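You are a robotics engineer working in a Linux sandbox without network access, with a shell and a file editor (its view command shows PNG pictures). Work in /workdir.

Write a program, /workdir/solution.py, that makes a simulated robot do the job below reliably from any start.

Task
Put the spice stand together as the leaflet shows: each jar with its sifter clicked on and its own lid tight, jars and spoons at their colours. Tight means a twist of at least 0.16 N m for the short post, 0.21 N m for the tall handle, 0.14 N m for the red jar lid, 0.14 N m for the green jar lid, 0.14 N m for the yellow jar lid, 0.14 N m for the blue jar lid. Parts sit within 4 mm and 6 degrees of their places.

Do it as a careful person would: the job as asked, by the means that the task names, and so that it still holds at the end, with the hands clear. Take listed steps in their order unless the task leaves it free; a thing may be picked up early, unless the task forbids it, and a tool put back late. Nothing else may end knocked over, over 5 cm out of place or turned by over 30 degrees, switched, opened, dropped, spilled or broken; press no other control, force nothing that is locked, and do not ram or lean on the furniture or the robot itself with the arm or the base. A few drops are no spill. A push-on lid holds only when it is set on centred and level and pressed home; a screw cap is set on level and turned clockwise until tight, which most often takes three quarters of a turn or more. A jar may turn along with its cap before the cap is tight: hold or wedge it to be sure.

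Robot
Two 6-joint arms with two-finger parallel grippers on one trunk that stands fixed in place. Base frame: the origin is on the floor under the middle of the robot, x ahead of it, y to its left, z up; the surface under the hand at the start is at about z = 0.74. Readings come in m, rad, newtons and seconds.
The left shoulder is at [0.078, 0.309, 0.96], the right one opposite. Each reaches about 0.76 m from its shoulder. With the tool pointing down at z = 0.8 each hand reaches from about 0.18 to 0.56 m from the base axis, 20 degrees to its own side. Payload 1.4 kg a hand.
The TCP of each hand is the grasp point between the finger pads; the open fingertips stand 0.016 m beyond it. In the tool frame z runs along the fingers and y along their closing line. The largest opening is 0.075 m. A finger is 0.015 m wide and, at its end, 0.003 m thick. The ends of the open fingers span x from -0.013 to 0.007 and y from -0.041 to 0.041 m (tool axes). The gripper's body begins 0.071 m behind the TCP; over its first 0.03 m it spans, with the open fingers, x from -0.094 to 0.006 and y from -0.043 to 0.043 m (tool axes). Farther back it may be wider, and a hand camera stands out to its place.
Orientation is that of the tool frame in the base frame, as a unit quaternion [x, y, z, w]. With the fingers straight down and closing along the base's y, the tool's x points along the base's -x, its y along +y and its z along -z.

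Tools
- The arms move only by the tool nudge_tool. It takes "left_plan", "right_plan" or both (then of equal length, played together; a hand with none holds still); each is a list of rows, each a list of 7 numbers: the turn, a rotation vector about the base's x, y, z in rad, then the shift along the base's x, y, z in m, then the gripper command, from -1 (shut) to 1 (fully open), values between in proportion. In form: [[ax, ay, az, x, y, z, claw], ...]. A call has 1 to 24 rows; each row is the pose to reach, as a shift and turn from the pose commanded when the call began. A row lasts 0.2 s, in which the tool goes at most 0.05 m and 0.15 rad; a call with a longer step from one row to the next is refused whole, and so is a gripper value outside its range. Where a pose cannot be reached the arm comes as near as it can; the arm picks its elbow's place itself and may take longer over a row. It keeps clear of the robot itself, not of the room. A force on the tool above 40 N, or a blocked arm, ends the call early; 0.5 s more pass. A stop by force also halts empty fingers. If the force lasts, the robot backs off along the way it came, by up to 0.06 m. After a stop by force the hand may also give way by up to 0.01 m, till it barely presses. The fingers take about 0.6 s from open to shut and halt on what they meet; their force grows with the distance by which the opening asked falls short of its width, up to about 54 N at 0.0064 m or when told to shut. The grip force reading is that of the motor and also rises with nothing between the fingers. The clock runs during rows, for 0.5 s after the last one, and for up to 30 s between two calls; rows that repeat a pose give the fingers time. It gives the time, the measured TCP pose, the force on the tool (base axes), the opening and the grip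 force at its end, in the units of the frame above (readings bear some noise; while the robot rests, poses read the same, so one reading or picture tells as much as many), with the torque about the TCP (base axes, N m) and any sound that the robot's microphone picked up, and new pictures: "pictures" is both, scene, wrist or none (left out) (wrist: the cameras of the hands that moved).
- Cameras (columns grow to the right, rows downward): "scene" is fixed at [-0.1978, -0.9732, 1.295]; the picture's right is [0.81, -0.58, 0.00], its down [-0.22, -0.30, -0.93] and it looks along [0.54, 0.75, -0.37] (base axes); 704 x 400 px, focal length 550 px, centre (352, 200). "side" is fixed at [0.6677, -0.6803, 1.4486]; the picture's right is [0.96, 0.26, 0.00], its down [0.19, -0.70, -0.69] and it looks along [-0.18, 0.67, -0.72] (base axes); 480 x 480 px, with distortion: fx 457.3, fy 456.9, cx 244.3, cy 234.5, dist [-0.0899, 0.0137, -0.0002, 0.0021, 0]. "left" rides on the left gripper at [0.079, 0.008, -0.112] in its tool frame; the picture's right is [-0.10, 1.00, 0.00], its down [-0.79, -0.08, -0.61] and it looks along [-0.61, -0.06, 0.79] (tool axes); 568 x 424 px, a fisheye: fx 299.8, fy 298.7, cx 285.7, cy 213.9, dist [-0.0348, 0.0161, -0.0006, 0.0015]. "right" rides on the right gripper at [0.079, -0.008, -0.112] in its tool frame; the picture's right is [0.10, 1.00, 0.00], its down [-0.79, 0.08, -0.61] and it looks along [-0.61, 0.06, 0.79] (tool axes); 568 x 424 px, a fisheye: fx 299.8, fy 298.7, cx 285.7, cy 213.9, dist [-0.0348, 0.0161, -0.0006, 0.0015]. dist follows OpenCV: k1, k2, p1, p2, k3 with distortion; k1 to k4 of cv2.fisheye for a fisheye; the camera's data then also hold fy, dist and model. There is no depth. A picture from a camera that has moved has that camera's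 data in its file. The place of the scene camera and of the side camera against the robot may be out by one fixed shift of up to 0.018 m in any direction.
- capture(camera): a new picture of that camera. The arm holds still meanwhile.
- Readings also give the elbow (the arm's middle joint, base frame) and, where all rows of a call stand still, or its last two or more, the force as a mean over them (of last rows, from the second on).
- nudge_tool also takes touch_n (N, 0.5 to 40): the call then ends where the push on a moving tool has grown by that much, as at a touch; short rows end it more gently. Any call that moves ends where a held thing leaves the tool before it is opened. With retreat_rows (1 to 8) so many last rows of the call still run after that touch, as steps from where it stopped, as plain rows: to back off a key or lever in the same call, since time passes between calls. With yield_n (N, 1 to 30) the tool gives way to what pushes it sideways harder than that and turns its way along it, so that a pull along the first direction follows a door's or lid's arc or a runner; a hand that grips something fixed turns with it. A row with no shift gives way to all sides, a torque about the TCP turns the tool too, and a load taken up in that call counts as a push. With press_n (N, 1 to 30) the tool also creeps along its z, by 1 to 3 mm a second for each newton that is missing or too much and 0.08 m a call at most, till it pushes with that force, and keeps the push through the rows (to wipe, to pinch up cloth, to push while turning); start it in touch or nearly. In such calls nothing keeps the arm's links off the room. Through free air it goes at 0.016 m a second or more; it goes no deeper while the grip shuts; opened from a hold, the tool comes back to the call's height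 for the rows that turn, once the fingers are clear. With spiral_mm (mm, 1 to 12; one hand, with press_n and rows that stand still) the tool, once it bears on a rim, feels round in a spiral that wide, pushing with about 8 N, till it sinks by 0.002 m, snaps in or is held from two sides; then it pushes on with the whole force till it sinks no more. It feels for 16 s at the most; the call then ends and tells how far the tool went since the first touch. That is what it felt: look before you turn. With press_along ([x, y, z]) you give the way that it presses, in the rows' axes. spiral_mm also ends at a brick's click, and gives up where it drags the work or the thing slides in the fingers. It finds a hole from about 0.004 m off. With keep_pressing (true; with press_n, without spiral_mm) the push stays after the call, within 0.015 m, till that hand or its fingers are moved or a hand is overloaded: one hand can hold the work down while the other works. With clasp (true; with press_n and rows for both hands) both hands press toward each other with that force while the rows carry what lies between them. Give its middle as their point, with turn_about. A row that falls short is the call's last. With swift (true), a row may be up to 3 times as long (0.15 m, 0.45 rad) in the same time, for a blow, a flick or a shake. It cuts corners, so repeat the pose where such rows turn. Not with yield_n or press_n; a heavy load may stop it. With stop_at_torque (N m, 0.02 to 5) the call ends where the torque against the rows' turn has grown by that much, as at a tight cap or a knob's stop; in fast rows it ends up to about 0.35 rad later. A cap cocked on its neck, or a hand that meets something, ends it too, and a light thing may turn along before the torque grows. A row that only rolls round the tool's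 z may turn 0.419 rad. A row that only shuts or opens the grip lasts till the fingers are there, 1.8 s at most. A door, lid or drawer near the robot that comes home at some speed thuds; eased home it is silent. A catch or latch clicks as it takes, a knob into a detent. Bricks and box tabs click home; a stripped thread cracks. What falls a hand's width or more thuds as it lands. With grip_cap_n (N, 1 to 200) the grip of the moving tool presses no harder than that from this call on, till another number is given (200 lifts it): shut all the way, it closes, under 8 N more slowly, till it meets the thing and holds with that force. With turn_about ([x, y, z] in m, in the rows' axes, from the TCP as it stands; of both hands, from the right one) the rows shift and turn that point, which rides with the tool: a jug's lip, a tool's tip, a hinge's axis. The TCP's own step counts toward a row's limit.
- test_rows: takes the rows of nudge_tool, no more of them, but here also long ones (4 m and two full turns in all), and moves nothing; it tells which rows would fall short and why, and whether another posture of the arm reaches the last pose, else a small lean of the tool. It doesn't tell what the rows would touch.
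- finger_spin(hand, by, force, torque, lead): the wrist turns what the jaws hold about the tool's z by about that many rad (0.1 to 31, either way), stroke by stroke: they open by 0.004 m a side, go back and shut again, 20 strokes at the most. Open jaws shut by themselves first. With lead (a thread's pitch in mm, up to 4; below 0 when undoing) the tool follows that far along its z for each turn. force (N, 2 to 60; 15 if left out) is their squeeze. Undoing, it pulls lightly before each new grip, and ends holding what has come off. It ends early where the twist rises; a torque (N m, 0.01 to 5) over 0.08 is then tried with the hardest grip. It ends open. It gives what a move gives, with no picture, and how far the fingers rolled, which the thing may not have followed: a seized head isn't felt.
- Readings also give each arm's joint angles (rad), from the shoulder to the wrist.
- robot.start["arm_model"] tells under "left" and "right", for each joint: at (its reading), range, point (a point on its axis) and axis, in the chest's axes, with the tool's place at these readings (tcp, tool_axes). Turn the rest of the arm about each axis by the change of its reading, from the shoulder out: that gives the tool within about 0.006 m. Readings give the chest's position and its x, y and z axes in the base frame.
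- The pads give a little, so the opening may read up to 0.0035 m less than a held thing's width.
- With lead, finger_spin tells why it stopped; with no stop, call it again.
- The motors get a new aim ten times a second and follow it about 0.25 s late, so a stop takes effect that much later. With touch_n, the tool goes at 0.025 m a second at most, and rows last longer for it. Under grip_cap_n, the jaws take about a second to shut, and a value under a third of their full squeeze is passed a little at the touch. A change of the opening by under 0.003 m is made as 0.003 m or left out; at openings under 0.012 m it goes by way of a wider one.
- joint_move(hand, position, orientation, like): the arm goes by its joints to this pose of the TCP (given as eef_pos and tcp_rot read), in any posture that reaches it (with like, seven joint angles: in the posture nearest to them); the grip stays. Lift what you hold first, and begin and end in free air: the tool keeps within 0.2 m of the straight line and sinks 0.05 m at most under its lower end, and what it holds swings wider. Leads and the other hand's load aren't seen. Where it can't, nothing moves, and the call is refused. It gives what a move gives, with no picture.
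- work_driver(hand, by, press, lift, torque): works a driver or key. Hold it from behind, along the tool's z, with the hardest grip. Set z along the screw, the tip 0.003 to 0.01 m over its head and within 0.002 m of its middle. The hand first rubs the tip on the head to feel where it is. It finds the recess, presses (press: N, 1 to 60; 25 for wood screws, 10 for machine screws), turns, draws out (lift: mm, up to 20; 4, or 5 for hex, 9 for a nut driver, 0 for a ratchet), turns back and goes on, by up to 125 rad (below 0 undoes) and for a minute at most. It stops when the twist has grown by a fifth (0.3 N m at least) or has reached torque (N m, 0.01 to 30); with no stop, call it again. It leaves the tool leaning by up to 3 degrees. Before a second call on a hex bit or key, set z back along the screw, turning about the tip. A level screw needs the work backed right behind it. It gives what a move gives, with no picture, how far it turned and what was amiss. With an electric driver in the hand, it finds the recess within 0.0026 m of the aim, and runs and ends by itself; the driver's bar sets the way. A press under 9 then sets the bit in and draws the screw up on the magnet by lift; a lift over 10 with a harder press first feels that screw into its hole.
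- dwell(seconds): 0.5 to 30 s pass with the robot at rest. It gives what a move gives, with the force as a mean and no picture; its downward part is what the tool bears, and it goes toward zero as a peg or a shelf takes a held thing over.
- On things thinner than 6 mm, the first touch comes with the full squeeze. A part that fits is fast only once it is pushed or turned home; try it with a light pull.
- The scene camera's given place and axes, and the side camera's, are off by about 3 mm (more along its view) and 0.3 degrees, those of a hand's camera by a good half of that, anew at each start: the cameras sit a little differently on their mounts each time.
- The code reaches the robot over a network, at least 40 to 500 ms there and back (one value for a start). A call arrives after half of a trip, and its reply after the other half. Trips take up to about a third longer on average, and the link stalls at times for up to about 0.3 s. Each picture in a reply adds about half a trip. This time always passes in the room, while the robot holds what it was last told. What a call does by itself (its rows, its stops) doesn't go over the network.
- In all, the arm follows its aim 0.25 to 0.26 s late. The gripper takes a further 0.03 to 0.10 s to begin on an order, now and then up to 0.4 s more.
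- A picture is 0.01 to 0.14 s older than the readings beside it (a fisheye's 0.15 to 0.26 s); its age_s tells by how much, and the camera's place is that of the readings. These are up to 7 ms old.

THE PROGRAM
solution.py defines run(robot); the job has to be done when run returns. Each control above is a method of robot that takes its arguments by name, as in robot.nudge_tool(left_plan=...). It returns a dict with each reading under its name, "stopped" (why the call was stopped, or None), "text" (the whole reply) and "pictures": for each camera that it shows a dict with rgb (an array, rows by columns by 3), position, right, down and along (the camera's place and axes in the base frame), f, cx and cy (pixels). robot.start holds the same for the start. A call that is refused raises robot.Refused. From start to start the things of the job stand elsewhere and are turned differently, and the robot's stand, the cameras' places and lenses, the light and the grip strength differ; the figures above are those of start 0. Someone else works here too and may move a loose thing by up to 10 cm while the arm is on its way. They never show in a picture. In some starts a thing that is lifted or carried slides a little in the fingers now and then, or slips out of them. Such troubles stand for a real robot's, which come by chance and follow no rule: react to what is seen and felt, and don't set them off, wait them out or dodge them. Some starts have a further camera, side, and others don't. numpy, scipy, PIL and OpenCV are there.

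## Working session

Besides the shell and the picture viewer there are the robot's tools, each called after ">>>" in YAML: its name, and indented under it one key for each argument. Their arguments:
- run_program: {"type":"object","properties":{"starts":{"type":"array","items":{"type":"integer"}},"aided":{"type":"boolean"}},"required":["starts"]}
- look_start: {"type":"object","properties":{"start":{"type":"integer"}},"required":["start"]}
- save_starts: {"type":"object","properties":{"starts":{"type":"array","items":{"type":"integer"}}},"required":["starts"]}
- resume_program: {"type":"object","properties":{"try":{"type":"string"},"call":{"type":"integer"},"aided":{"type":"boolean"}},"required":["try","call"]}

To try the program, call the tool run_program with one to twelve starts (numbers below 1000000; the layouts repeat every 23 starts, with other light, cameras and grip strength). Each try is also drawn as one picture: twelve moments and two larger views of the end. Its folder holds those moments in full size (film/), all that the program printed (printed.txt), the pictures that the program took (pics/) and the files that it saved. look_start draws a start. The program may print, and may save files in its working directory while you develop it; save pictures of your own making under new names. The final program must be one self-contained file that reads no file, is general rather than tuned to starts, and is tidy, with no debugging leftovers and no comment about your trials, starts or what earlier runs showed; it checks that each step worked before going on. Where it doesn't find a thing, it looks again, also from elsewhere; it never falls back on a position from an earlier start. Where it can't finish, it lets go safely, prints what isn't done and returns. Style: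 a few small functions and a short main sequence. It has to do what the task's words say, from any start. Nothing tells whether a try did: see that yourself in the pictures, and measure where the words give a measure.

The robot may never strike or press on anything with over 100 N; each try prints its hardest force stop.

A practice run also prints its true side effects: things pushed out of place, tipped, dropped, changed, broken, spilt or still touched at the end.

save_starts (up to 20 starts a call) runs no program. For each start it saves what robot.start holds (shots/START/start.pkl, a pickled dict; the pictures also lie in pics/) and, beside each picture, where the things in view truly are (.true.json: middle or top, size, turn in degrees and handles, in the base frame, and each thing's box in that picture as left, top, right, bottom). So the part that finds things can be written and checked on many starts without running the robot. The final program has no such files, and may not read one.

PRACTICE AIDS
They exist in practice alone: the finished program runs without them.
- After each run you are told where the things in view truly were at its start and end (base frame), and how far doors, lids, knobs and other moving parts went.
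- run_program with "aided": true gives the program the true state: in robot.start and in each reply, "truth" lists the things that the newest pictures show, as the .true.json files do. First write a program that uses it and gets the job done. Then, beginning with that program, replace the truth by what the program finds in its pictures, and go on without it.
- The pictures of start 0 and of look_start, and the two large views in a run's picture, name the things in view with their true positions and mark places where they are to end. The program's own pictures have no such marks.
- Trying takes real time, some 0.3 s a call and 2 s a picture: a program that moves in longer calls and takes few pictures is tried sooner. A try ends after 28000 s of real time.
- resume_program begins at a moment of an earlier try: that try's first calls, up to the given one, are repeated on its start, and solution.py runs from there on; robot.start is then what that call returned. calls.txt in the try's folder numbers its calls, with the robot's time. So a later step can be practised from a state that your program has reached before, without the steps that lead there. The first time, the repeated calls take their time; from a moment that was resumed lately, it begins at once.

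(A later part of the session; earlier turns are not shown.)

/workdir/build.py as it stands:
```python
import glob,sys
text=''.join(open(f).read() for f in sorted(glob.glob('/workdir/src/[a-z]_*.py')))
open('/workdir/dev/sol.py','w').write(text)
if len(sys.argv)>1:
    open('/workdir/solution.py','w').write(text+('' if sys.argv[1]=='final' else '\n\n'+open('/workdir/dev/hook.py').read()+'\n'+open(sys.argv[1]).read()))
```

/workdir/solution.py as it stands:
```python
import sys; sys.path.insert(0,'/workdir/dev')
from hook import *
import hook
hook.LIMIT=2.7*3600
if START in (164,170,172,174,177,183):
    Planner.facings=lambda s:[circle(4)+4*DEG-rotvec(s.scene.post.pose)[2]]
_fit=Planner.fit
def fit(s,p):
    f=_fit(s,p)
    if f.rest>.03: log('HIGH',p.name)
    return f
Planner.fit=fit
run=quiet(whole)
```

>>> run_program:
  starts: [162,163,164,165,166,167,169,170,172,174,177,183]

```text
start 162: the program ran to its end; ended at 3527 s after 1589 calls; force stops 0; side effects: none; picture: runs/060_start162/film.png
truly, at the start (base frame, m): spice stand base middle [0.532, -0.086, 0.754], turned -96.0 degrees; holder plate middle [0.65, 0.122, 0.763], turned -85.0 degrees; paprika spice jar middle [0.384, -0.142, 0.785], turned 80.0 degrees; red measuring spoon middle [0.38, 0.157, 0.746], turned -180.0 degrees; sage spice jar middle [0.394, -0.226, 0.785], turned -111.0 degrees; green measuring spoon middle [0.43, 0.143, 0.746], turned -179.0 degrees; mustard spice jar middle [0.583, -0.223, 0.785], turned 74.0 degrees; yellow measuring spoon middle [0.497, 0.165, 0.745], turned 180.0 degrees; allspice spice jar middle [0.669, -0.14, 0.785], turned 174.0 degrees; blue measuring spoon middle [0.535, 0.165, 0.745], turned 180.0 degrees; short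 post middle [0.668, -0.253, 0.753], turned 131.0 degrees; tall handle middle [0.372, -0.047, 0.754], turned -10.0 degrees; white sifter middle [0.378, 0.041, 0.744], turned -168.0 degrees; red jar lid middle [0.584, -0.318, 0.75], turned 69.0 degrees; white sifter middle [0.445, 0.049, 0.744], turned 79.0 degrees; green jar lid middle [0.704, -0.346, 0.75], turned -90.0 degrees
truly, at the end (base frame, m): spice stand base middle [0.46, -0.093, 0.754], turned -116.0 degrees; holder plate middle [0.46, -0.092, 0.807], turned -140.0 degrees; paprika spice jar middle [0.454, -0.143, 0.801], turned 74.0 degrees; red measuring spoon middle [0.411, -0.133, 0.812], turned -50.0 degrees; sage spice jar middle [0.508, -0.096, 0.801], turned -90.0 degrees; green measuring spoon middle [0.501, -0.142, 0.809], turned 40.0 degrees; mustard spice jar middle [0.464, -0.043, 0.801], turned -63.0 degrees; yellow measuring spoon middle [0.51, -0.049, 0.806], turned 130.0 degrees; allspice spice jar middle [0.409, -0.087, 0.801], turned 156.0 degrees; blue measuring spoon middle [0.416, -0.041, 0.804], turned -142.0 degrees; short post middle [0.46, -0.093, 0.786], turned -96.0 degrees; tall handle middle [0.46, -0.093, 0.853], turned -175.0 degrees; white sifter middle [0.464, -0.043, 0.845], turned -118.0 degrees; red jar lid middle [0.454, -0.143, 0.842], turned -11.0 degrees; white sifter middle [0.454, -0.143, 0.845], turned 154.0 degrees; green jar lid middle [0.508, -0.096, 0.842], turned 52.0 degrees
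[1589 3527s] END real 4699 cpu 209 pics 631 moves 3757 MB 274

start 163: the program ran to its end; ended at 4692 s after 2003 calls; force stops 0; side effects: none; picture: runs/060_start163/film.png
truly, at the start (base frame, m): spice stand base middle [0.506, -0.078, 0.754], turned -89.0 degrees; holder plate middle [0.576, 0.129, 0.763], turned -173.0 degrees; paprika spice jar middle [0.367, -0.153, 0.785], turned 11.0 degrees; red measuring spoon middle [0.385, 0.165, 0.746], turned 178.0 degrees; sage spice jar middle [0.496, -0.231, 0.785], turned -85.0 degrees; green measuring spoon middle [0.437, 0.16, 0.746], turned 180.0 degrees; mustard spice jar middle [0.603, -0.231, 0.785], turned -58.0 degrees; yellow measuring spoon middle [0.491, 0.164, 0.746], turned 179.0 degrees; allspice spice jar middle [0.646, -0.013, 0.785], turned -64.0 degrees; blue measuring spoon middle [0.554, 0.174, 0.745], turned -173.0 degrees; short post middle [0.732, -0.032, 0.753], turned -91.0 degrees; tall handle middle [0.725, -0.346, 0.753], turned -82.0 degrees; white sifter middle [0.361, 0.052, 0.744], turned 16.0 degrees; red jar lid middle [0.539, -0.323, 0.75], turned -16.0 degrees; white sifter middle [0.44, 0.067, 0.744], turned 68.0 degrees; green jar lid middle [0.755, -0.24, 0.75], turned -23.0 degrees
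truly, at the end (base frame, m): spice stand base middle [0.442, -0.082, 0.754], turned -93.0 degrees; holder plate middle [0.443, -0.082, 0.807], turned 134.0 degrees; paprika spice jar middle [0.393, -0.081, 0.801], turned -23.0 degrees; red measuring spoon middle [0.399, -0.037, 0.812], turned -135.0 degrees; sage spice jar middle [0.443, -0.133, 0.801], turned -100.0 degrees; green measuring spoon middle [0.396, -0.127, 0.809], turned -46.0 degrees; mustard spice jar middle [0.492, -0.082, 0.801], turned -91.0 degrees; yellow measuring spoon middle [0.489, -0.129, 0.806], turned 44.0 degrees; allspice spice jar middle [0.442, -0.032, 0.801], turned -125.0 degrees; blue measuring spoon middle [0.491, -0.034, 0.804], turned 134.0 degrees; short post middle [0.442, -0.082, 0.786], turned 55.0 degrees; tall handle middle [0.442, -0.082, 0.853], turned -74.0 degrees; white sifter middle [0.443, -0.133, 0.845], turned -77.0 degrees; red jar lid middle [0.393, -0.081, 0.842], turned -3.0 degrees; white sifter middle [0.492, -0.082, 0.845], turned -13.0 degrees; green jar lid middle [0.443, -0.133, 0.842], turned 158.0 degrees
[230 595s] TROUBLE something has been moved
[806 1962s] TROUBLE the fingers missed the yellow jar
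[2003 4692s] END real 5899 cpu 276 pics 894 moves 4634 MB 285

start 164: the program ran to its end; ended at 3305 s after 1570 calls; force stops 0; side effects: none; picture: runs/060_start164/film.png
truly, at the start (base frame, m): spice stand base middle [0.458, -0.016, 0.754], turned 177.0 degrees; holder plate middle [0.68, 0.173, 0.763], turned -93.0 degrees; paprika spice jar middle [0.394, -0.177, 0.785], turned -97.0 degrees; red measuring spoon middle [0.374, 0.199, 0.746], turned 175.0 degrees; sage spice jar middle [0.541, -0.203, 0.785], turned -83.0 degrees; green measuring spoon middle [0.437, 0.211, 0.746], turned -180.0 degrees; mustard spice jar middle [0.609, -0.112, 0.785], turned -9.0 degrees; yellow measuring spoon middle [0.486, 0.191, 0.745], turned 171.0 degrees; allspice spice jar middle [0.71, -0.112, 0.785], turned -97.0 degrees; blue measuring spoon middle [0.547, 0.22, 0.745], turned -172.0 degrees; short post middle [0.64, -0.014, 0.753], turned -180.0 degrees; tall handle middle [0.682, 0.042, 0.753], turned -98.0 degrees; white sifter middle [0.38, 0.105, 0.744], turned 90.0 degrees; red jar lid middle [0.595, -0.275, 0.75], turned 17.0 degrees; white sifter middle [0.444, 0.105, 0.744], turned 90.0 degrees; green jar lid middle [0.73, -0.252, 0.75], turned -89.0 degrees
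truly, at the end (base frame, m): spice stand base middle [0.409, -0.039, 0.754], turned 169.0 degrees; holder plate middle [0.408, -0.039, 0.807], turned -178.0 degrees; paprika spice jar middle [0.373, -0.077, 0.801], turned -159.0 degrees; red measuring spoon middle [0.345, -0.042, 0.812], turned -88.0 degrees; sage spice jar middle [0.444, -0.074, 0.801], turned 157.0 degrees; green measuring spoon middle [0.409, -0.104, 0.809], turned 2.0 degrees; mustard spice jar middle [0.442, -0.003, 0.801], turned -88.0 degrees; yellow measuring spoon middle [0.474, -0.036, 0.806], turned 92.0 degrees; allspice spice jar middle [0.37, -0.005, 0.801], turned -106.0 degrees; blue measuring spoon middle [0.406, 0.028, 0.804], turned -178.0 degrees; short post middle [0.409, -0.039, 0.786], turned -67.0 degrees; tall handle middle [0.409, -0.039, 0.853], turned 145.0 degrees; white sifter middle [0.373, -0.077, 0.845], turned 95.0 degrees; red jar lid middle [0.373, -0.077, 0.842], turned -151.0 degrees; white sifter middle [0.37, -0.005, 0.845], turned 29.0 degrees; green jar lid middle [0.444, -0.074, 0.842], turned 136.0 degrees
[1354 2815s] TROUBLE the left hand does not get where it should
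[1570 3305s] END real 4499 cpu 176 pics 563 moves 3658 MB 264

start 165: the program ran to its end; ended at 4025 s after 1963 calls; force stops 0; side effects: none; picture: runs/060_start165/film.png
truly, at the start (base frame, m): spice stand base middle [0.462, 0.019, 0.754], turned 48.0 degrees; holder plate middle [0.405, 0.229, 0.763], turned -44.0 degrees; paprika spice jar middle [0.377, -0.134, 0.785], turned -42.0 degrees; red measuring spoon middle [0.196, 0.056, 0.746], turned -134.0 degrees; sage spice jar middle [0.438, -0.175, 0.785], turned 0.0 degrees; green measuring spoon middle [0.225, 0.108, 0.746], turned -134.0 degrees; mustard spice jar middle [0.541, -0.103, 0.785], turned -69.0 degrees; yellow measuring spoon middle [0.271, 0.132, 0.745], turned -134.0 degrees; allspice spice jar middle [0.645, 0.0, 0.785], turned 75.0 degrees; blue measuring spoon middle [0.287, 0.172, 0.745], turned -133.0 degrees; short post middle [0.737, 0.036, 0.753], turned 71.0 degrees; tall handle middle [0.585, 0.105, 0.753], turned -13.0 degrees; white sifter middle [0.311, -0.061, 0.744], turned -16.0 degrees; red jar lid middle [0.653, -0.107, 0.75], turned 144.0 degrees; white sifter middle [0.305, 0.034, 0.744], turned 135.0 degrees; green jar lid middle [0.753, -0.045, 0.75], turned -39.0 degrees
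truly, at the end (base frame, m): spice stand base middle [0.417, 0.023, 0.754], turned 38.0 degrees; holder plate middle [0.417, 0.022, 0.807], turned -32.0 degrees; paprika spice jar middle [0.466, 0.034, 0.801], turned -59.0 degrees; red measuring spoon middle [0.471, -0.011, 0.812], turned 58.0 degrees; sage spice jar middle [0.406, 0.072, 0.801], turned -51.0 degrees; green measuring spoon middle [0.452, 0.077, 0.809], turned 148.0 degrees; mustard spice jar middle [0.368, 0.011, 0.801], turned -152.0 degrees; yellow measuring spoon middle [0.361, 0.057, 0.806], turned -123.0 degrees; allspice spice jar middle [0.429, -0.026, 0.801], turned 123.0 degrees; blue measuring spoon middle [0.382, -0.035, 0.804], turned -32.0 degrees; short post middle [0.417, 0.023, 0.786], turned 52.0 degrees; tall handle middle [0.417, 0.023, 0.853], turned 143.0 degrees; white sifter middle [0.429, -0.026, 0.845], turned -77.0 degrees; red jar lid middle [0.466, 0.034, 0.842], turned -55.0 degrees; white sifter middle [0.406, 0.072, 0.845], turned 136.0 degrees; green jar lid middle [0.406, 0.072, 0.842], turned 40.0 degrees
[1963 4024s] END real 5383 cpu 289 pics 732 moves 4253 MB 288

start 166: the program ran to its end; ended at 4140 s after 1977 calls; force stops 0; side effects: none; picture: runs/060_start166/film.png
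truly, at the start (base frame, m): spice stand base middle [0.451, -0.004, 0.754], turned -42.0 degrees; holder plate middle [0.414, 0.244, 0.763], turned -45.0 degrees; paprika spice jar middle [0.385, -0.132, 0.785], turned 7.0 degrees; red measuring spoon middle [0.233, 0.015, 0.746], turned -147.0 degrees; sage spice jar middle [0.496, -0.14, 0.785], turned -49.0 degrees; green measuring spoon middle [0.231, 0.104, 0.746], turned -135.0 degrees; mustard spice jar middle [0.556, -0.089, 0.785], turned -20.0 degrees; yellow measuring spoon middle [0.265, 0.147, 0.745], turned -130.0 degrees; allspice spice jar middle [0.637, -0.003, 0.785], turned -143.0 degrees; blue measuring spoon middle [0.317, 0.171, 0.745], turned -135.0 degrees; short post middle [0.576, 0.144, 0.753], turned -50.0 degrees; tall handle middle [0.436, -0.207, 0.753], turned 171.0 degrees; white sifter middle [0.292, -0.074, 0.744], turned 105.0 degrees; red jar lid middle [0.647, -0.147, 0.75], turned 137.0 degrees; white sifter middle [0.31, 0.035, 0.744], turned 135.0 degrees; green jar lid middle [0.683, -0.058, 0.75], turned 107.0 degrees
truly, at the end (base frame, m): spice stand base middle [0.419, 0.033, 0.754], turned -68.0 degrees; holder plate middle [0.419, 0.034, 0.807], turned -51.0 degrees; paprika spice jar middle [0.468, 0.031, 0.801], turned 12.0 degrees; red measuring spoon middle [0.458, -0.014, 0.812], turned 39.0 degrees; sage spice jar middle [0.423, 0.085, 0.801], turned -130.0 degrees; green measuring spoon middle [0.469, 0.076, 0.809], turned 129.0 degrees; mustard spice jar middle [0.369, 0.041, 0.801], turned -52.0 degrees; yellow measuring spoon middle [0.377, 0.085, 0.806], turned -141.0 degrees; allspice spice jar middle [0.414, -0.014, 0.801], turned -167.0 degrees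; blue measuring spoon middle [0.368, -0.008, 0.804], turned -51.0 degrees; short post middle [0.419, 0.033, 0.786], turned 146.0 degrees; tall handle middle [0.419, 0.033, 0.853], turned 120.0 degrees; white sifter middle [0.468, 0.031, 0.845], turned 128.0 degrees; red jar lid middle [0.468, 0.031, 0.842], turned -84.0 degrees; white sifter middle [0.369, 0.041, 0.845], turned -39.0 degrees; green jar lid middle [0.423, 0.085, 0.842], turned 156.0 degrees
[634 1373s] TROUBLE something has been moved
[781 1722s] TROUBLE the yellow jar does not enter its seat
[1231 2590s] TROUBLE the left hand does not get where it should
[1977 4140s] END real 5567 cpu 243 pics 759 moves 4460 MB 291

start 167: the program ran to its end; ended at 4165 s after 1924 calls; force stops 0; side effects: none; picture: runs/060_start167/film.png
truly, at the start (base frame, m): spice stand base middle [0.486, -0.017, 0.754], turned -92.0 degrees; holder plate middle [0.69, 0.156, 0.763], turned -91.0 degrees; paprika spice jar middle [0.398, -0.204, 0.785], turned 97.0 degrees; red measuring spoon middle [0.377, 0.192, 0.746], turned -172.0 degrees; sage spice jar middle [0.466, -0.167, 0.785], turned -101.0 degrees; green measuring spoon middle [0.437, 0.21, 0.746], turned 180.0 degrees; mustard spice jar middle [0.544, -0.171, 0.785], turned -61.0 degrees; yellow measuring spoon middle [0.493, 0.22, 0.745], turned 178.0 degrees; allspice spice jar middle [0.717, -0.217, 0.785], turned -170.0 degrees; blue measuring spoon middle [0.57, 0.217, 0.745], turned -178.0 degrees; short post middle [0.622, -0.054, 0.753], turned 39.0 degrees; tall handle middle [0.725, -0.121, 0.753], turned -89.0 degrees; white sifter middle [0.355, -0.002, 0.744], turned -116.0 degrees; red jar lid middle [0.541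, -0.271, 0.75], turned 141.0 degrees; white sifter middle [0.446, 0.109, 0.744], turned 91.0 degrees; green jar lid middle [0.626, -0.285, 0.75], turned -74.0 degrees
truly, at the end (base frame, m): spice stand base middle [0.421, 0.021, 0.754], turned -120.0 degrees; holder plate middle [0.42, 0.02, 0.807], turned -134.0 degrees; paprika spice jar middle [0.421, -0.03, 0.801], turned -142.0 degrees; red measuring spoon middle [0.377, -0.024, 0.812], turned -44.0 degrees; sage spice jar middle [0.471, 0.022, 0.801], turned 100.0 degrees; green measuring spoon middle [0.467, -0.024, 0.809], turned 46.0 degrees; mustard spice jar middle [0.42, 0.071, 0.801], turned -158.0 degrees; yellow measuring spoon middle [0.466, 0.068, 0.806], turned 138.0 degrees; allspice spice jar middle [0.37, 0.019, 0.801], turned 176.0 degrees; blue measuring spoon middle [0.372, 0.067, 0.804], turned -135.0 degrees; short post middle [0.421, 0.021, 0.786], turned -23.0 degrees; tall handle middle [0.421, 0.021, 0.853], turned -147.0 degrees; white sifter middle [0.421, -0.03, 0.845], turned 157.0 degrees; red jar lid middle [0.421, -0.03, 0.842], turned 24.0 degrees; white sifter middle [0.37, 0.019, 0.845], turned -48.0 degrees; green jar lid middle [0.471, 0.022, 0.842], turned 22.0 degrees
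[245 571s] TROUBLE the left arm did not arrive: stopped in row 5 (left hand): the held thing left the tool; th[1639 3502s] TROUBLE the green spoon does not enter its seat
[1924 4165s] END real 5411 cpu 251 pics 770 moves 4283 MB 278

start 169: the program ran to its end; ended at 3312 s after 1651 calls; force stops 0; side effects: none; picture: runs/060_start169/film.png
truly, at the start (base frame, m): spice stand base middle [0.455, -0.075, 0.754], turned -90.0 degrees; holder plate middle [0.604, 0.124, 0.763], turned -93.0 degrees; paprika spice jar middle [0.33, -0.174, 0.785], turned 176.0 degrees; red measuring spoon middle [0.327, 0.164, 0.746], turned -172.0 degrees; sage spice jar middle [0.41, -0.212, 0.785], turned 175.0 degrees; green measuring spoon middle [0.387, 0.16, 0.746], turned 180.0 degrees; mustard spice jar middle [0.479, -0.206, 0.785], turned -97.0 degrees; yellow measuring spoon middle [0.435, 0.166, 0.745], turned -177.0 degrees; allspice spice jar middle [0.637, -0.148, 0.785], turned -77.0 degrees; blue measuring spoon middle [0.488, 0.168, 0.745], turned -179.0 degrees; short post middle [0.654, -0.055, 0.753], turned 97.0 degrees; tall handle middle [0.732, -0.295, 0.753], turned -94.0 degrees; white sifter middle [0.322, -0.022, 0.744], turned 119.0 degrees; red jar lid middle [0.512, -0.324, 0.75], turned 80.0 degrees; white sifter middle [0.383, 0.044, 0.744], turned 76.0 degrees; green jar lid middle [0.556, -0.224, 0.75], turned 83.0 degrees
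truly, at the end (base frame, m): spice stand base middle [0.455, -0.075, 0.754], turned -91.0 degrees; holder plate middle [0.455, -0.074, 0.807], turned -131.0 degrees; paprika spice jar middle [0.458, -0.125, 0.801], turned -70.0 degrees; red measuring spoon middle [0.413, -0.122, 0.812], turned -41.0 degrees; sage spice jar middle [0.504, -0.07, 0.801], turned 148.0 degrees; green measuring spoon middle [0.504, -0.116, 0.809], turned 49.0 degrees; mustard spice jar middle [0.451, -0.023, 0.801], turned 76.0 degrees; yellow measuring spoon middle [0.498, -0.023, 0.806], turned 138.0 degrees; allspice spice jar middle [0.404, -0.077, 0.801], turned -171.0 degrees; blue measuring spoon middle [0.403, -0.03, 0.804], turned -131.0 degrees; short post middle [0.455, -0.075, 0.786], turned 106.0 degrees; tall handle middle [0.455, -0.075, 0.853], turned -168.0 degrees; white sifter middle [0.458, -0.125, 0.845], turned -98.0 degrees; red jar lid middle [0.458, -0.125, 0.842], turned -15.0 degrees; white sifter middle [0.404, -0.077, 0.845], turned 13.0 degrees; green jar lid middle [0.504, -0.07, 0.842], turned -139.0 degrees
[306 668s] TROUBLE the right arm did not arrive: stopped in row 5 (right hand): the held thing left the tool; [1651 3312s] END real 4569 cpu 215 pics 609 moves 3667 MB 252

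start 170: the program ran to its end; ended at 3849 s after 1963 calls; force stops 0; side effects: none; picture: runs/060_start170/film.png
truly, at the start (base frame, m): spice stand base middle [0.472, -0.079, 0.754], turned 87.0 degrees; holder plate middle [0.615, 0.13, 0.763], turned -90.0 degrees; paprika spice jar middle [0.321, -0.254, 0.785], turned -111.0 degrees; red measuring spoon middle [0.33, 0.157, 0.746], turned -180.0 degrees; sage spice jar middle [0.319, -0.179, 0.785], turned -107.0 degrees; green measuring spoon middle [0.389, 0.151, 0.746], turned -172.0 degrees; mustard spice jar middle [0.42, -0.241, 0.785], turned -57.0 degrees; yellow measuring spoon middle [0.438, 0.163, 0.745], turned 180.0 degrees; allspice spice jar middle [0.643, -0.191, 0.785], turned -51.0 degrees; blue measuring spoon middle [0.483, 0.139, 0.745], turned -176.0 degrees; short post middle [0.627, -0.086, 0.753], turned 45.0 degrees; tall handle middle [0.668, -0.283, 0.753], turned -73.0 degrees; white sifter middle [0.34, -0.032, 0.744], turned -11.0 degrees; red jar lid middle [0.502, -0.284, 0.75], turned 102.0 degrees; white sifter middle [0.326, 0.059, 0.744], turned 102.0 degrees; green jar lid middle [0.577, -0.288, 0.75], turned 149.0 degrees
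truly, at the end (base frame, m): spice stand base middle [0.449, -0.091, 0.754], turned 87.0 degrees; holder plate middle [0.449, -0.09, 0.807], turned -167.0 degrees; paprika spice jar middle [0.422, -0.133, 0.801], turned -71.0 degrees; red measuring spoon middle [0.388, -0.105, 0.812], turned -76.0 degrees; sage spice jar middle [0.49, -0.116, 0.801], turned -80.0 degrees; green measuring spoon middle [0.464, -0.154, 0.809], turned 14.0 degrees; mustard spice jar middle [0.476, -0.047, 0.801], turned -48.0 degrees; yellow measuring spoon middle [0.513, -0.074, 0.806], turned 103.0 degrees; allspice spice jar middle [0.406, -0.063, 0.801], turned -116.0 degrees; blue measuring spoon middle [0.433, -0.024, 0.804], turned -166.0 degrees; short post middle [0.449, -0.091, 0.786], turned 158.0 degrees; tall handle middle [0.449, -0.091, 0.853], turned -115.0 degrees; white sifter middle [0.476, -0.047, 0.845], turned -48.0 degrees; red jar lid middle [0.422, -0.133, 0.842], turned 20.0 degrees; white sifter middle [0.406, -0.063, 0.845], turned 33.0 degrees; green jar lid middle [0.49, -0.116, 0.842], turned -78.0 degrees
[446 928s] TROUBLE the handle does not enter its seat
[524 1083s] TROUBLE the left arm did not arrive: stopped in row 4 (left hand): the held thing left the tool; t[593 1218s] TROUBLE the handle cannot be put there as it is held
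[963 1924s] TROUBLE something has been moved
[1963 3849s] END real 5065 cpu 245 pics 740 moves 3969 MB 270

start 172: the program ran to its end; ended at 4051 s after 2000 calls; force stops 0; side effects: none; picture: runs/060_start172/film.png
truly, at the start (base frame, m): spice stand base middle [0.507, 0.089, 0.754], turned -47.0 degrees; holder plate middle [0.374, 0.247, 0.761], turned -52.0 degrees; paprika spice jar middle [0.438, -0.104, 0.785], turned 74.0 degrees; red measuring spoon middle [0.203, 0.087, 0.746], turned -134.0 degrees; sage spice jar middle [0.534, -0.073, 0.785], turned -54.0 degrees; green measuring spoon middle [0.272, 0.188, 0.746], turned -129.0 degrees; mustard spice jar middle [0.594, -0.022, 0.785], turned -40.0 degrees; yellow measuring spoon middle [0.302, 0.23, 0.745], turned -129.0 degrees; allspice spice jar middle [0.681, -0.008, 0.785], turned -56.0 degrees; blue measuring spoon middle [0.33, 0.268, 0.745], turned -129.0 degrees; short post middle [0.646, 0.113, 0.753], turned -42.0 degrees; tall handle middle [0.402, -0.006, 0.753], turned -86.0 degrees; white sifter middle [0.298, 0.003, 0.744], turned 130.0 degrees; red jar lid middle [0.641, -0.074, 0.75], turned 133.0 degrees; white sifter middle [0.333, 0.092, 0.744], turned 134.0 degrees; green jar lid middle [0.738, 0.072, 0.75], turned -157.0 degrees
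truly, at the end (base frame, m): spice stand base middle [0.432, 0.071, 0.754], turned -57.0 degrees; holder plate middle [0.432, 0.07, 0.807], turned -95.0 degrees; paprika spice jar middle [0.465, 0.032, 0.801], turned 128.0 degrees; red measuring spoon middle [0.426, 0.007, 0.812], turned -6.0 degrees; sage spice jar middle [0.47, 0.102, 0.801], turned -174.0 degrees; green measuring spoon middle [0.497, 0.063, 0.809], turned 85.0 degrees; mustard spice jar middle [0.401, 0.11, 0.801], turned 122.0 degrees; yellow measuring spoon middle [0.439, 0.136, 0.806], turned 175.0 degrees; allspice spice jar middle [0.394, 0.039, 0.801], turned -2.0 degrees; blue measuring spoon middle [0.365, 0.075, 0.804], turned -96.0 degrees; short post middle [0.432, 0.071, 0.786], turned -163.0 degrees; tall handle middle [0.432, 0.071, 0.853], turned -88.0 degrees; white sifter middle [0.47, 0.102, 0.845], turned 162.0 degrees; red jar lid middle [0.465, 0.032, 0.842], turned -26.0 degrees; white sifter middle [0.401, 0.11, 0.845], turned -136.0 degrees; green jar lid middle [0.47, 0.102, 0.842], turned -86.0 degrees
[716 1536s] TROUBLE something has been moved
[858 1837s] TROUBLE the yellow jar does not enter its seat
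[1798 3592s] TROUBLE the right hand does not get where it should
[1836 3668s] TROUBLE the right hand does not get where it should
[2000 4051s] END real 5335 cpu 263 pics 782 moves 4190 MB 255

start 174: the program ran to its end; ended at 3958 s after 1950 calls; force stops 0; side effects: none; picture: runs/060_start174/film.png
truly, at the start (base frame, m): spice stand base middle [0.541, -0.037, 0.754], turned -78.0 degrees; holder plate middle [0.661, 0.17, 0.763], turned -97.0 degrees; paprika spice jar middle [0.364, -0.214, 0.785], turned -109.0 degrees; red measuring spoon middle [0.382, 0.195, 0.746], turned -176.0 degrees; sage spice jar middle [0.454, -0.189, 0.785], turned -86.0 degrees; green measuring spoon middle [0.437, 0.211, 0.746], turned -180.0 degrees; mustard spice jar middle [0.564, -0.193, 0.785], turned -98.0 degrees; yellow measuring spoon middle [0.49, 0.201, 0.745], turned 178.0 degrees; allspice spice jar middle [0.703, -0.208, 0.785], turned 154.0 degrees; blue measuring spoon middle [0.531, 0.223, 0.745], turned 178.0 degrees; short post middle [0.687, -0.032, 0.753], turned 17.0 degrees; tall handle middle [0.379, -0.098, 0.753], turned -140.0 degrees; white sifter middle [0.386, 0.069, 0.744], turned -3.0 degrees; red jar lid middle [0.567, -0.263, 0.75], turned 91.0 degrees; white sifter middle [0.449, 0.103, 0.744], turned 90.0 degrees; green jar lid middle [0.654, -0.286, 0.75], turned 147.0 degrees
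truly, at the end (base frame, m): spice stand base middle [0.436, -0.054, 0.754], turned -89.0 degrees; holder plate middle [0.437, -0.053, 0.807], turned -96.0 degrees; paprika spice jar middle [0.469, -0.093, 0.801], turned -162.0 degrees; red measuring spoon middle [0.43, -0.115, 0.812], turned -4.0 degrees; sage spice jar middle [0.477, -0.023, 0.801], turned -55.0 degrees; green measuring spoon middle [0.501, -0.059, 0.809], turned 84.0 degrees; mustard spice jar middle [0.405, -0.015, 0.801], turned -160.0 degrees; yellow measuring spoon middle [0.444, 0.013, 0.806], turned 175.0 degrees; allspice spice jar middle [0.397, -0.085, 0.801], turned 170.0 degrees; blue measuring spoon middle [0.37, -0.045, 0.804], turned -95.0 degrees; short post middle [0.436, -0.054, 0.786], turned 172.0 degrees; tall handle middle [0.436, -0.054, 0.853], turned -115.0 degrees; white sifter middle [0.397, -0.085, 0.845], turned -66.0 degrees; red jar lid middle [0.469, -0.093, 0.842], turned 37.0 degrees; white sifter middle [0.405, -0.015, 0.845], turned 40.0 degrees; green jar lid middle [0.477, -0.023, 0.842], turned -25.0 degrees
[134 316s] TROUBLE something has been moved
[1617 3188s] TROUBLE the left hand does not get where it should
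[1654 3267s] TROUBLE the left hand does not get where it should
[1691 3348s] TROUBLE the left hand does not get where it should
[1950 3958s] END real 5317 cpu 261 pics 698 moves 4259 MB 286

start 177: the program ran to its end; ended at 3745 s after 1676 calls; force stops 0; side effects: none; picture: runs/060_start177/film.png
truly, at the start (base frame, m): spice stand base middle [0.352, 0.017, 0.754], turned -90.0 degrees; holder plate middle [0.466, 0.215, 0.763], turned -89.0 degrees; paprika spice jar middle [0.253, -0.139, 0.785], turned 15.0 degrees; red measuring spoon middle [0.227, 0.267, 0.746], turned 170.0 degrees; sage spice jar middle [0.318, -0.128, 0.785], turned -90.0 degrees; green measuring spoon middle [0.291, 0.25, 0.746], turned 176.0 degrees; mustard spice jar middle [0.458, -0.144, 0.785], turned -90.0 degrees; yellow measuring spoon middle [0.343, 0.27, 0.745], turned 178.0 degrees; allspice spice jar middle [0.583, -0.21, 0.785], turned 127.0 degrees; blue measuring spoon middle [0.419, 0.249, 0.745], turned -172.0 degrees; short post middle [0.498, 0.001, 0.753], turned -161.0 degrees; tall handle middle [0.547, -0.107, 0.753], turned -95.0 degrees; white sifter middle [0.225, 0.037, 0.744], turned 134.0 degrees; red jar lid middle [0.385, -0.177, 0.75], turned 104.0 degrees; white sifter middle [0.279, 0.139, 0.744], turned 164.0 degrees; green jar lid middle [0.461, -0.225, 0.75], turned 99.0 degrees
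truly, at the end (base frame, m): spice stand base middle [0.378, -0.029, 0.754], turned -90.0 degrees; holder plate middle [0.379, -0.03, 0.807], turned -96.0 degrees; paprika spice jar middle [0.411, -0.069, 0.801], turned -10.0 degrees; red measuring spoon middle [0.372, -0.093, 0.812], turned -5.0 degrees; sage spice jar middle [0.416, 0.002, 0.801], turned -137.0 degrees; green measuring spoon middle [0.443, -0.037, 0.809], turned 84.0 degrees; mustard spice jar middle [0.348, 0.01, 0.801], turned 6.0 degrees; yellow measuring spoon middle [0.385, 0.036, 0.806], turned 175.0 degrees; allspice spice jar middle [0.339, -0.063, 0.801], turned 154.0 degrees; blue measuring spoon middle [0.312, -0.023, 0.804], turned -96.0 degrees; short post middle [0.378, -0.029, 0.786], turned 64.0 degrees; tall handle middle [0.378, -0.029, 0.853], turned 112.0 degrees; white sifter middle [0.411, -0.069, 0.845], turned -151.0 degrees; red jar lid middle [0.411, -0.069, 0.842], turned -116.0 degrees; white sifter middle [0.339, -0.063, 0.845], turned 106.0 degrees; green jar lid middle [0.416, 0.002, 0.842], turned -96.0 degrees
[130 356s] TROUBLE something has been moved
[578 1375s] TROUBLE something has been moved
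[1676 3745s] END real 4939 cpu 214 pics 675 moves 3939 MB 283

start 183: the program ran to its end; ended at 3168 s after 1524 calls; force stops 0; side effects: none; picture: runs/060_start183/film.png
truly, at the start (base frame, m): spice stand base middle [0.375, -0.095, 0.754], turned -93.0 degrees; holder plate middle [0.507, 0.104, 0.763], turned -90.0 degrees; paprika spice jar middle [0.212, -0.213, 0.785], turned -95.0 degrees; red measuring spoon middle [0.217, 0.148, 0.746], turned 176.0 degrees; sage spice jar middle [0.311, -0.237, 0.785], turned 127.0 degrees; green measuring spoon middle [0.274, 0.172, 0.746], turned 176.0 degrees; mustard spice jar middle [0.427, -0.233, 0.785], turned -91.0 degrees; yellow measuring spoon middle [0.338, 0.17, 0.745], turned 180.0 degrees; allspice spice jar middle [0.627, -0.26, 0.785], turned 142.0 degrees; blue measuring spoon middle [0.381, 0.137, 0.745], turned 177.0 degrees; short post middle [0.236, 0.044, 0.753], turned -91.0 degrees; tall handle middle [0.551, -0.352, 0.753], turned -21.0 degrees; white sifter middle [0.236, -0.101, 0.744], turned -105.0 degrees; red jar lid middle [0.511, -0.224, 0.75], turned 113.0 degrees; white sifter middle [0.297, 0.07, 0.744], turned 21.0 degrees; green jar lid middle [0.408, -0.321, 0.75], turned 84.0 degrees
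truly, at the end (base frame, m): spice stand base middle [0.374, -0.095, 0.754], turned -94.0 degrees; holder plate middle [0.374, -0.095, 0.807], turned 177.0 degrees; paprika spice jar middle [0.337, -0.129, 0.801], turned 118.0 degrees; red measuring spoon middle [0.312, -0.092, 0.812], turned -93.0 degrees; sage spice jar middle [0.409, -0.133, 0.801], turned 101.0 degrees; green measuring spoon middle [0.371, -0.16, 0.809], turned -3.0 degrees; mustard spice jar middle [0.412, -0.062, 0.801], turned -18.0 degrees; yellow measuring spoon middle [0.441, -0.098, 0.806], turned 87.0 degrees; allspice spice jar middle [0.34, -0.058, 0.801], turned 75.0 degrees; blue measuring spoon middle [0.378, -0.027, 0.804], turned 176.0 degrees; short post middle [0.374, -0.095, 0.786], turned 150.0 degrees; tall handle middle [0.374, -0.095, 0.853], turned 76.0 degrees; white sifter middle [0.409, -0.133, 0.845], turned 60.0 degrees; red jar lid middle [0.337, -0.129, 0.842], turned -45.0 degrees; white sifter middle [0.34, -0.058, 0.845], turned -71.0 degrees; green jar lid middle [0.409, -0.133, 0.842], turned 102.0 degrees
[1524 3168s] END real 4333 cpu 184 pics 588 moves 3457 MB 277
```

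```bash
cd /workdir; python3 build.py final; cat dev/lg.sh; grep -c leant runs/060_*/log.txt | grep -v ":0"; grep HIGH runs/060_*/log.txt | cut -c10-; dev/lg.sh 060_start174 1595 1620 | cut -c1-170; dev/lg.sh 060_start164 1335 1356 | cut -c1-170
```

```text
#!/bin/bash
# lg.sh run from to [width]
awk -v a=$2 -v b=$3 '{n=$1; gsub(/\[/,"",n)} /^\[/ && n+0>=a && n+0<=b' /workdir/runs/$1/log.txt | sed -E 's/^\[([0-9]+) [0-9]+s\]/\1/; s/  +/ /g; s/\[ /[/g; s/ \]/]/g' | cut -c1-${4:-200}
start164/log.txt:[1339 2790s] HIGH yellow spoon
start164/log.txt:[1357 2818s] HIGH yellow spoon
start170/log.txt:[1876 3660s] HIGH yellow spoon
start172/log.txt:[1715 3431s] HIGH green spoon
start172/log.txt:[1736 3467s] HIGH green spoon
start174/log.txt:[1550 3050s] HIGH green spoon
start183/log.txt:[1248 2513s] HIGH yellow spoon
1597 look green spoon -1.00 moved [-0.2 0.3 -0.] 0.0deg low:
1599 look green spoon -1.00 moved [-0.1 0.2 0.] 0.0deg low:
1603 look green spoon 0.86 moved [-0.2 0.3 0.2] 0.1deg low:
1606 look green spoon -1.00 moved [0. 0.1 0.] 0.0deg low:
1608 look green spoon -1.00 moved [0.1 0. 0.] 0.0deg low:
1617 TROUBLE the left hand does not get where it should
1339 look red spoon 0.75 moved [-0.5 -0.2 0.5] 0.6deg low:
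1339 look red spoon 0.83 moved [0.3 -0. -0.3] 0.2deg low:
1339 look red spoon 0.83 moved [0. 0.1 -0.] 0.1deg low:
1339 STANDS red spoon [1. -0.6 0.7] tilt 1.2 skew 0.5 
1339 DONE red spoon
1339 MOUNT yellow spoon real 3968 cpu 149 pics 464 moves 3254 MB 264
1339 HIGH yellow spoon
1339 MOVE l yellow spoon h58 t-69 p19 i0 -> up [0.48, -0.04]
1341 look yellow spoon 0.97 moved [-0. 0. 0.] 0.0deg low:
1343 look yellow spoon 0.97 moved [0. -0. 0.] 0.0deg low:
1345 look yellow spoon 0.97 moved [0. -0. -0.] 0.0deg low:
1354 TROUBLE the left hand does not get where it should
```

```bash
cd /workdir; dev/lg.sh 060_start174 1550 1740 | grep -v "look\|push" | cut -c1-150; echo; dev/lg.sh 060_start164 1354 1400 | grep -v "look" | cut -c1-150; echo; dev/lg.sh 060_start172 1736 1860 | grep -v "look\|push"| cut -c1-150; echo;  dev/lg.sh 060_start166 1200 1245 | cut -c1-150
```

```text
1550 STANDS red spoon [0.4 0.7 0.3] tilt 0.8 skew -1.0 
1550 DONE red spoon
1550 MOUNT green spoon real 4285 cpu 208 pics 563 moves 3416 MB 286
1550 HIGH green spoon
1550 MOVE l green spoon h58 t-69 p18 i1 -> up [0.5, -0.07]
1562 settle 5 [1.5 -0.4 0.2] bias [6.3 -3.8 -6.9 19. 3. 13.7] spare 0.51
1563 grip 9.9 F 31
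1573 settle 1 [-0.8 0.2 -0.4] bias [4.2 -11.3 -5.8 19.7 -0.1 2.] spare 0.63
1583 let go green spoon skew -121.0
1594 STANDS green spoon [-2.9 -1. 0.7] tilt 3.7 skew -93.6 
1594 SWIVEL green spoon left width 14 span -82 tilt 28 cost 5.1
1617 TROUBLE the left hand does not get where it should
1621 MOUNT green spoon real 4449 cpu 215 pics 588 moves 3547 MB 286
1631 STANDS green spoon [-3.5 0.2 0.7] tilt 3.7 skew -92.3 
1631 SWIVEL green spoon left width 14 span -81 tilt 28 cost 5.1
1654 TROUBLE the left hand does not get where it should
1658 MOUNT green spoon real 4529 cpu 220 pics 599 moves 3611 MB 286
1669 STANDS green spoon [-3.6 0.4 0.6] tilt 3.8 skew -92.4 
1669 SWIVEL green spoon left width 14 span -81 tilt 28 cost 5.4
1691 TROUBLE the left hand does not get where it should
1695 SEARCH
1730 lost: []
1730 MOUNT green spoon real 4673 cpu 230 pics 636 moves 3710 MB 286

1354 TROUBLE the left hand does not get where it should
1357 MOUNT yellow spoon real 3991 cpu 150 pics 469 moves 3272 MB 264
1357 HIGH yellow spoon
1357 MOVE l yellow spoon h58 t-69 p19 i0 -> up [0.48, -0.04]
1364 settle 1 [0.7 0.3 0.5] bias [0.8 3.7 -9.5 2.7 2.1 1.3] spare 0.38
1365 grip 10.1 F 31
1375 settle 1 [0.1 0.3 1.] bias [-2. -2.7 -0.9 -6.9 -3.7 -1.3] spare 0.73
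1376 push at [-0.6 -0.6 59.4] F [-0.2, -0.4, 2.5]
1377 push at [0. -0.5 54.8] F [0.6, -1.7, 2.5]
1378 push at [0.5 -0.7 46.9] F [0.5, 0.5, 2.3]
1379 push at [-0. -0.4 36.7] F [0.3, -1.6, 3.5]
1380 push at [-0.1 0.5 36.8] F [-2.1, 0.7, 2.0]
1384 let go yellow spoon skew -119.6
1393 STANDS yellow spoon [0.8 0.3 0.2] tilt 0.8 skew -161.0 
1393 SWIVEL yellow spoon right width 12 span -104 tilt 28 cost 6.1
1399 settle 2 [0.5 -0.2 -0.] bias [-0.1 -3.9 -0.1 -4. 2. 1.7] spare 0.44
1400 grip 10.6 F 19

1736 HIGH green spoon
1736 MOVE r green spoon h58 t-69 p18 i1 -> up [0.5, 0.06]
1744 settle 1 [0.3 -1.1 0.6] bias [0.9 -1.2 -0.7 -5.3 -3.2 0.3] spare 0.60
1745 grip 9.9 F 27
1756 settle 1 [-0.2 0.4 0.3] bias [-0.8 4.8 -14.4 11.6 -2.1 -2.2] spare 0.37
1765 let go green spoon skew 75.5
1775 STANDS green spoon [-1.8 -2.5 1.5] tilt 3.4 skew 85.0 
1775 SWIVEL green spoon right width 14 span 85 tilt 28 cost 1.6
1798 TROUBLE the right hand does not get where it should
1803 MOUNT green spoon real 4819 cpu 238 pics 712 moves 3768 MB 255
1813 STANDS green spoon [-1.4 -2.1 1.] tilt 3.2 skew 83.9 
1813 SWIVEL green spoon right width 14 span 84 tilt 28 cost 1.9
1836 TROUBLE the right hand does not get where it should
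1842 MOUNT green spoon real 4914 cpu 242 pics 724 moves 3847 MB 255
1852 STANDS green spoon [1.3 4.3 0.8] tilt 4.7 skew 76.0 
1852 SWIVEL green spoon right width 14 span 76 tilt 28 cost 2.1
1859 settle 3 [0.8 0.9 -0.] bias [-1. 2.6 -4.2 -4. -1.6 -2.8] spare 0.30
1860 grip 13.9 F 11

1201 settle 5 [-1.6 -1.5 0.2] bias [-24.7 3.8 -6.5 15.3 34.3 9.4] spare 0.39
1202 grip 45.1 F 54
1203 push [-0. -0. -25.] off [-1.5 1.6 -4.1] rot [0. 0.9 1.2] F [1.3, -7.3, 26.4] Mz 0.05 axis 0.06
1204 push [-0. -0. -25.] off [-3.3 4.3 -3.8] rot [0.6 1.8 0.4] F [-1.0, -6.8, 25.9] Mz 0.05 axis 0.06
1208 look yellow lid 0.82 moved [0.8 -0.2 0.2] 0.2deg low:
1215 settle 7 [-2. -2.1 0.7] bias [-36.4 14.8 -6.5 6.3 40. 8.5] spare 0.39
1216 grip 45.4 F 55
1217 push [-0. -0. -25.] off [-2.2 1.3 -3.8] rot [-0.4 1.5 1.6] F [-0.3, -6.3, 28.6] Mz 0.05 axis 0.05
1218 push [-0. -0. -25.] off [-5.2 5.6 -6.2] rot [0.2 2.5 0.4] F [-0.8, -7.0, 29.8] Mz 0.06 axis 0.07
1222 look yellow lid 0.88 moved [0.5 0. 0.] 0.3deg low:
1231 TROUBLE the left hand does not get where it should
1237 MOUNT yellow lid real 3417 cpu 185 pics 530 moves 2595 MB 291
1237 STROKE yellow lid right span 45 tilt 30 cost 9.9
1240 look yellow lid 0.90 moved [-0.5 -0.6 -1.] 0.8deg low:
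1242 look yellow lid 0.83 moved [-0.1 -0.1 0.1] 0.4deg low:
1245 settle 3 [0.1 -0.6 -0.1] bias [-0.9 -1.5 2.6 -5.7 -2.5 -1.1] spare 0.56
```

```bash
cd /workdir; python3 - <<'EOF'
import cv2,glob,numpy as np,os
def last(run,n):
    f=[f for f in sorted(glob.glob(f'/workdir/runs/{run}/v/*.jpg')) if int(f[-8:-4])<=n][-1]
    return cv2.putText(cv2.resize(cv2.imread(f),None,fx=.62,fy=.62,interpolation=cv2.INTER_AREA),run[-3:],(5,40),0,.7,(0,0,255),2)
ims=[last('060_start174',1606),last('060_start174',1617),last('060_start172',1798),last('060_start164',1354),last('060_start164',1364),last('060_start166',1231)]
cv2.imwrite('/workdir/pics/sheet.jpg',np.vstack([np.hstack(ims[:3]),np.hstack(ims[3:])]))
EOF
dev/lg.sh 060_start174 1730 1800 | grep -v "push" | cut -c1-150 | grep -v look;  dev/lg.sh 060_start166 1150 1201 | grep "STROKE\|settle" | cut -c1-150
```

```text
1730 lost: []
1730 MOUNT green spoon real 4673 cpu 230 pics 636 moves 3710 MB 286
1741 STANDS green spoon [-1.6 -1.8 0.6] tilt 3.0 skew -90.6 
1741 SWIVEL green spoon left width 14 span -79 tilt 28 cost 5.8
1757 settle 1 [-0.9 -0.1 -0.3] bias [-0.5 -1.7 7.9 -3.8 -1.7 -4.8] spare 0.14
1758 grip 14.1 F 4
1762 let go green spoon skew -11.3
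1774 STANDS green spoon [0.1 0.2 1.] tilt 0.7 skew -10.9 
1774 SWIVEL green spoon right width 14 span -11 tilt 14 cost 1.5
1779 settle 1 [-0.3 -0.2 0.] bias [-1.4 -2.8 -13.2 6.6 -2. -0.5] spare 0.28
1780 grip 13.4 F 9
1783 let go green spoon skew -0.0
1793 STANDS green spoon [1.2 -0.3 0.8] tilt 1.3 skew -1.0 
1793 DONE green spoon
1793 MOUNT blue spoon real 4819 cpu 238 pics 656 moves 3826 MB 286
1793 CARRY l blue spoon h58 t76 p14 i1 -> lying [0.53, 0.07]
1156 settle 2 [0.4 -1.1 -0.] bias [-2.6 -1. -2.4 4.9 -0.4 -2.1] spare 0.38
1165 settle 2 [-0.6 -0.2 0.1] bias [-3.3 -2. -0.7 5.4 2. 3.1] spare 0.38
1177 settle 4 [-1.7 -0.7 -1.] bias [-6.5 -3.1 -4.8 8.2 15.4 2.7] spare 0.39
1189 settle 5 [-0.6 -2.1 -0.] bias [-13.9 -1.4 -4.3 17.4 25.6 6.6] spare 0.39
1201 settle 5 [-1.6 -1.5 0.2] bias [-24.7 3.8 -6.5 15.3 34.3 9.4] spare 0.39
```

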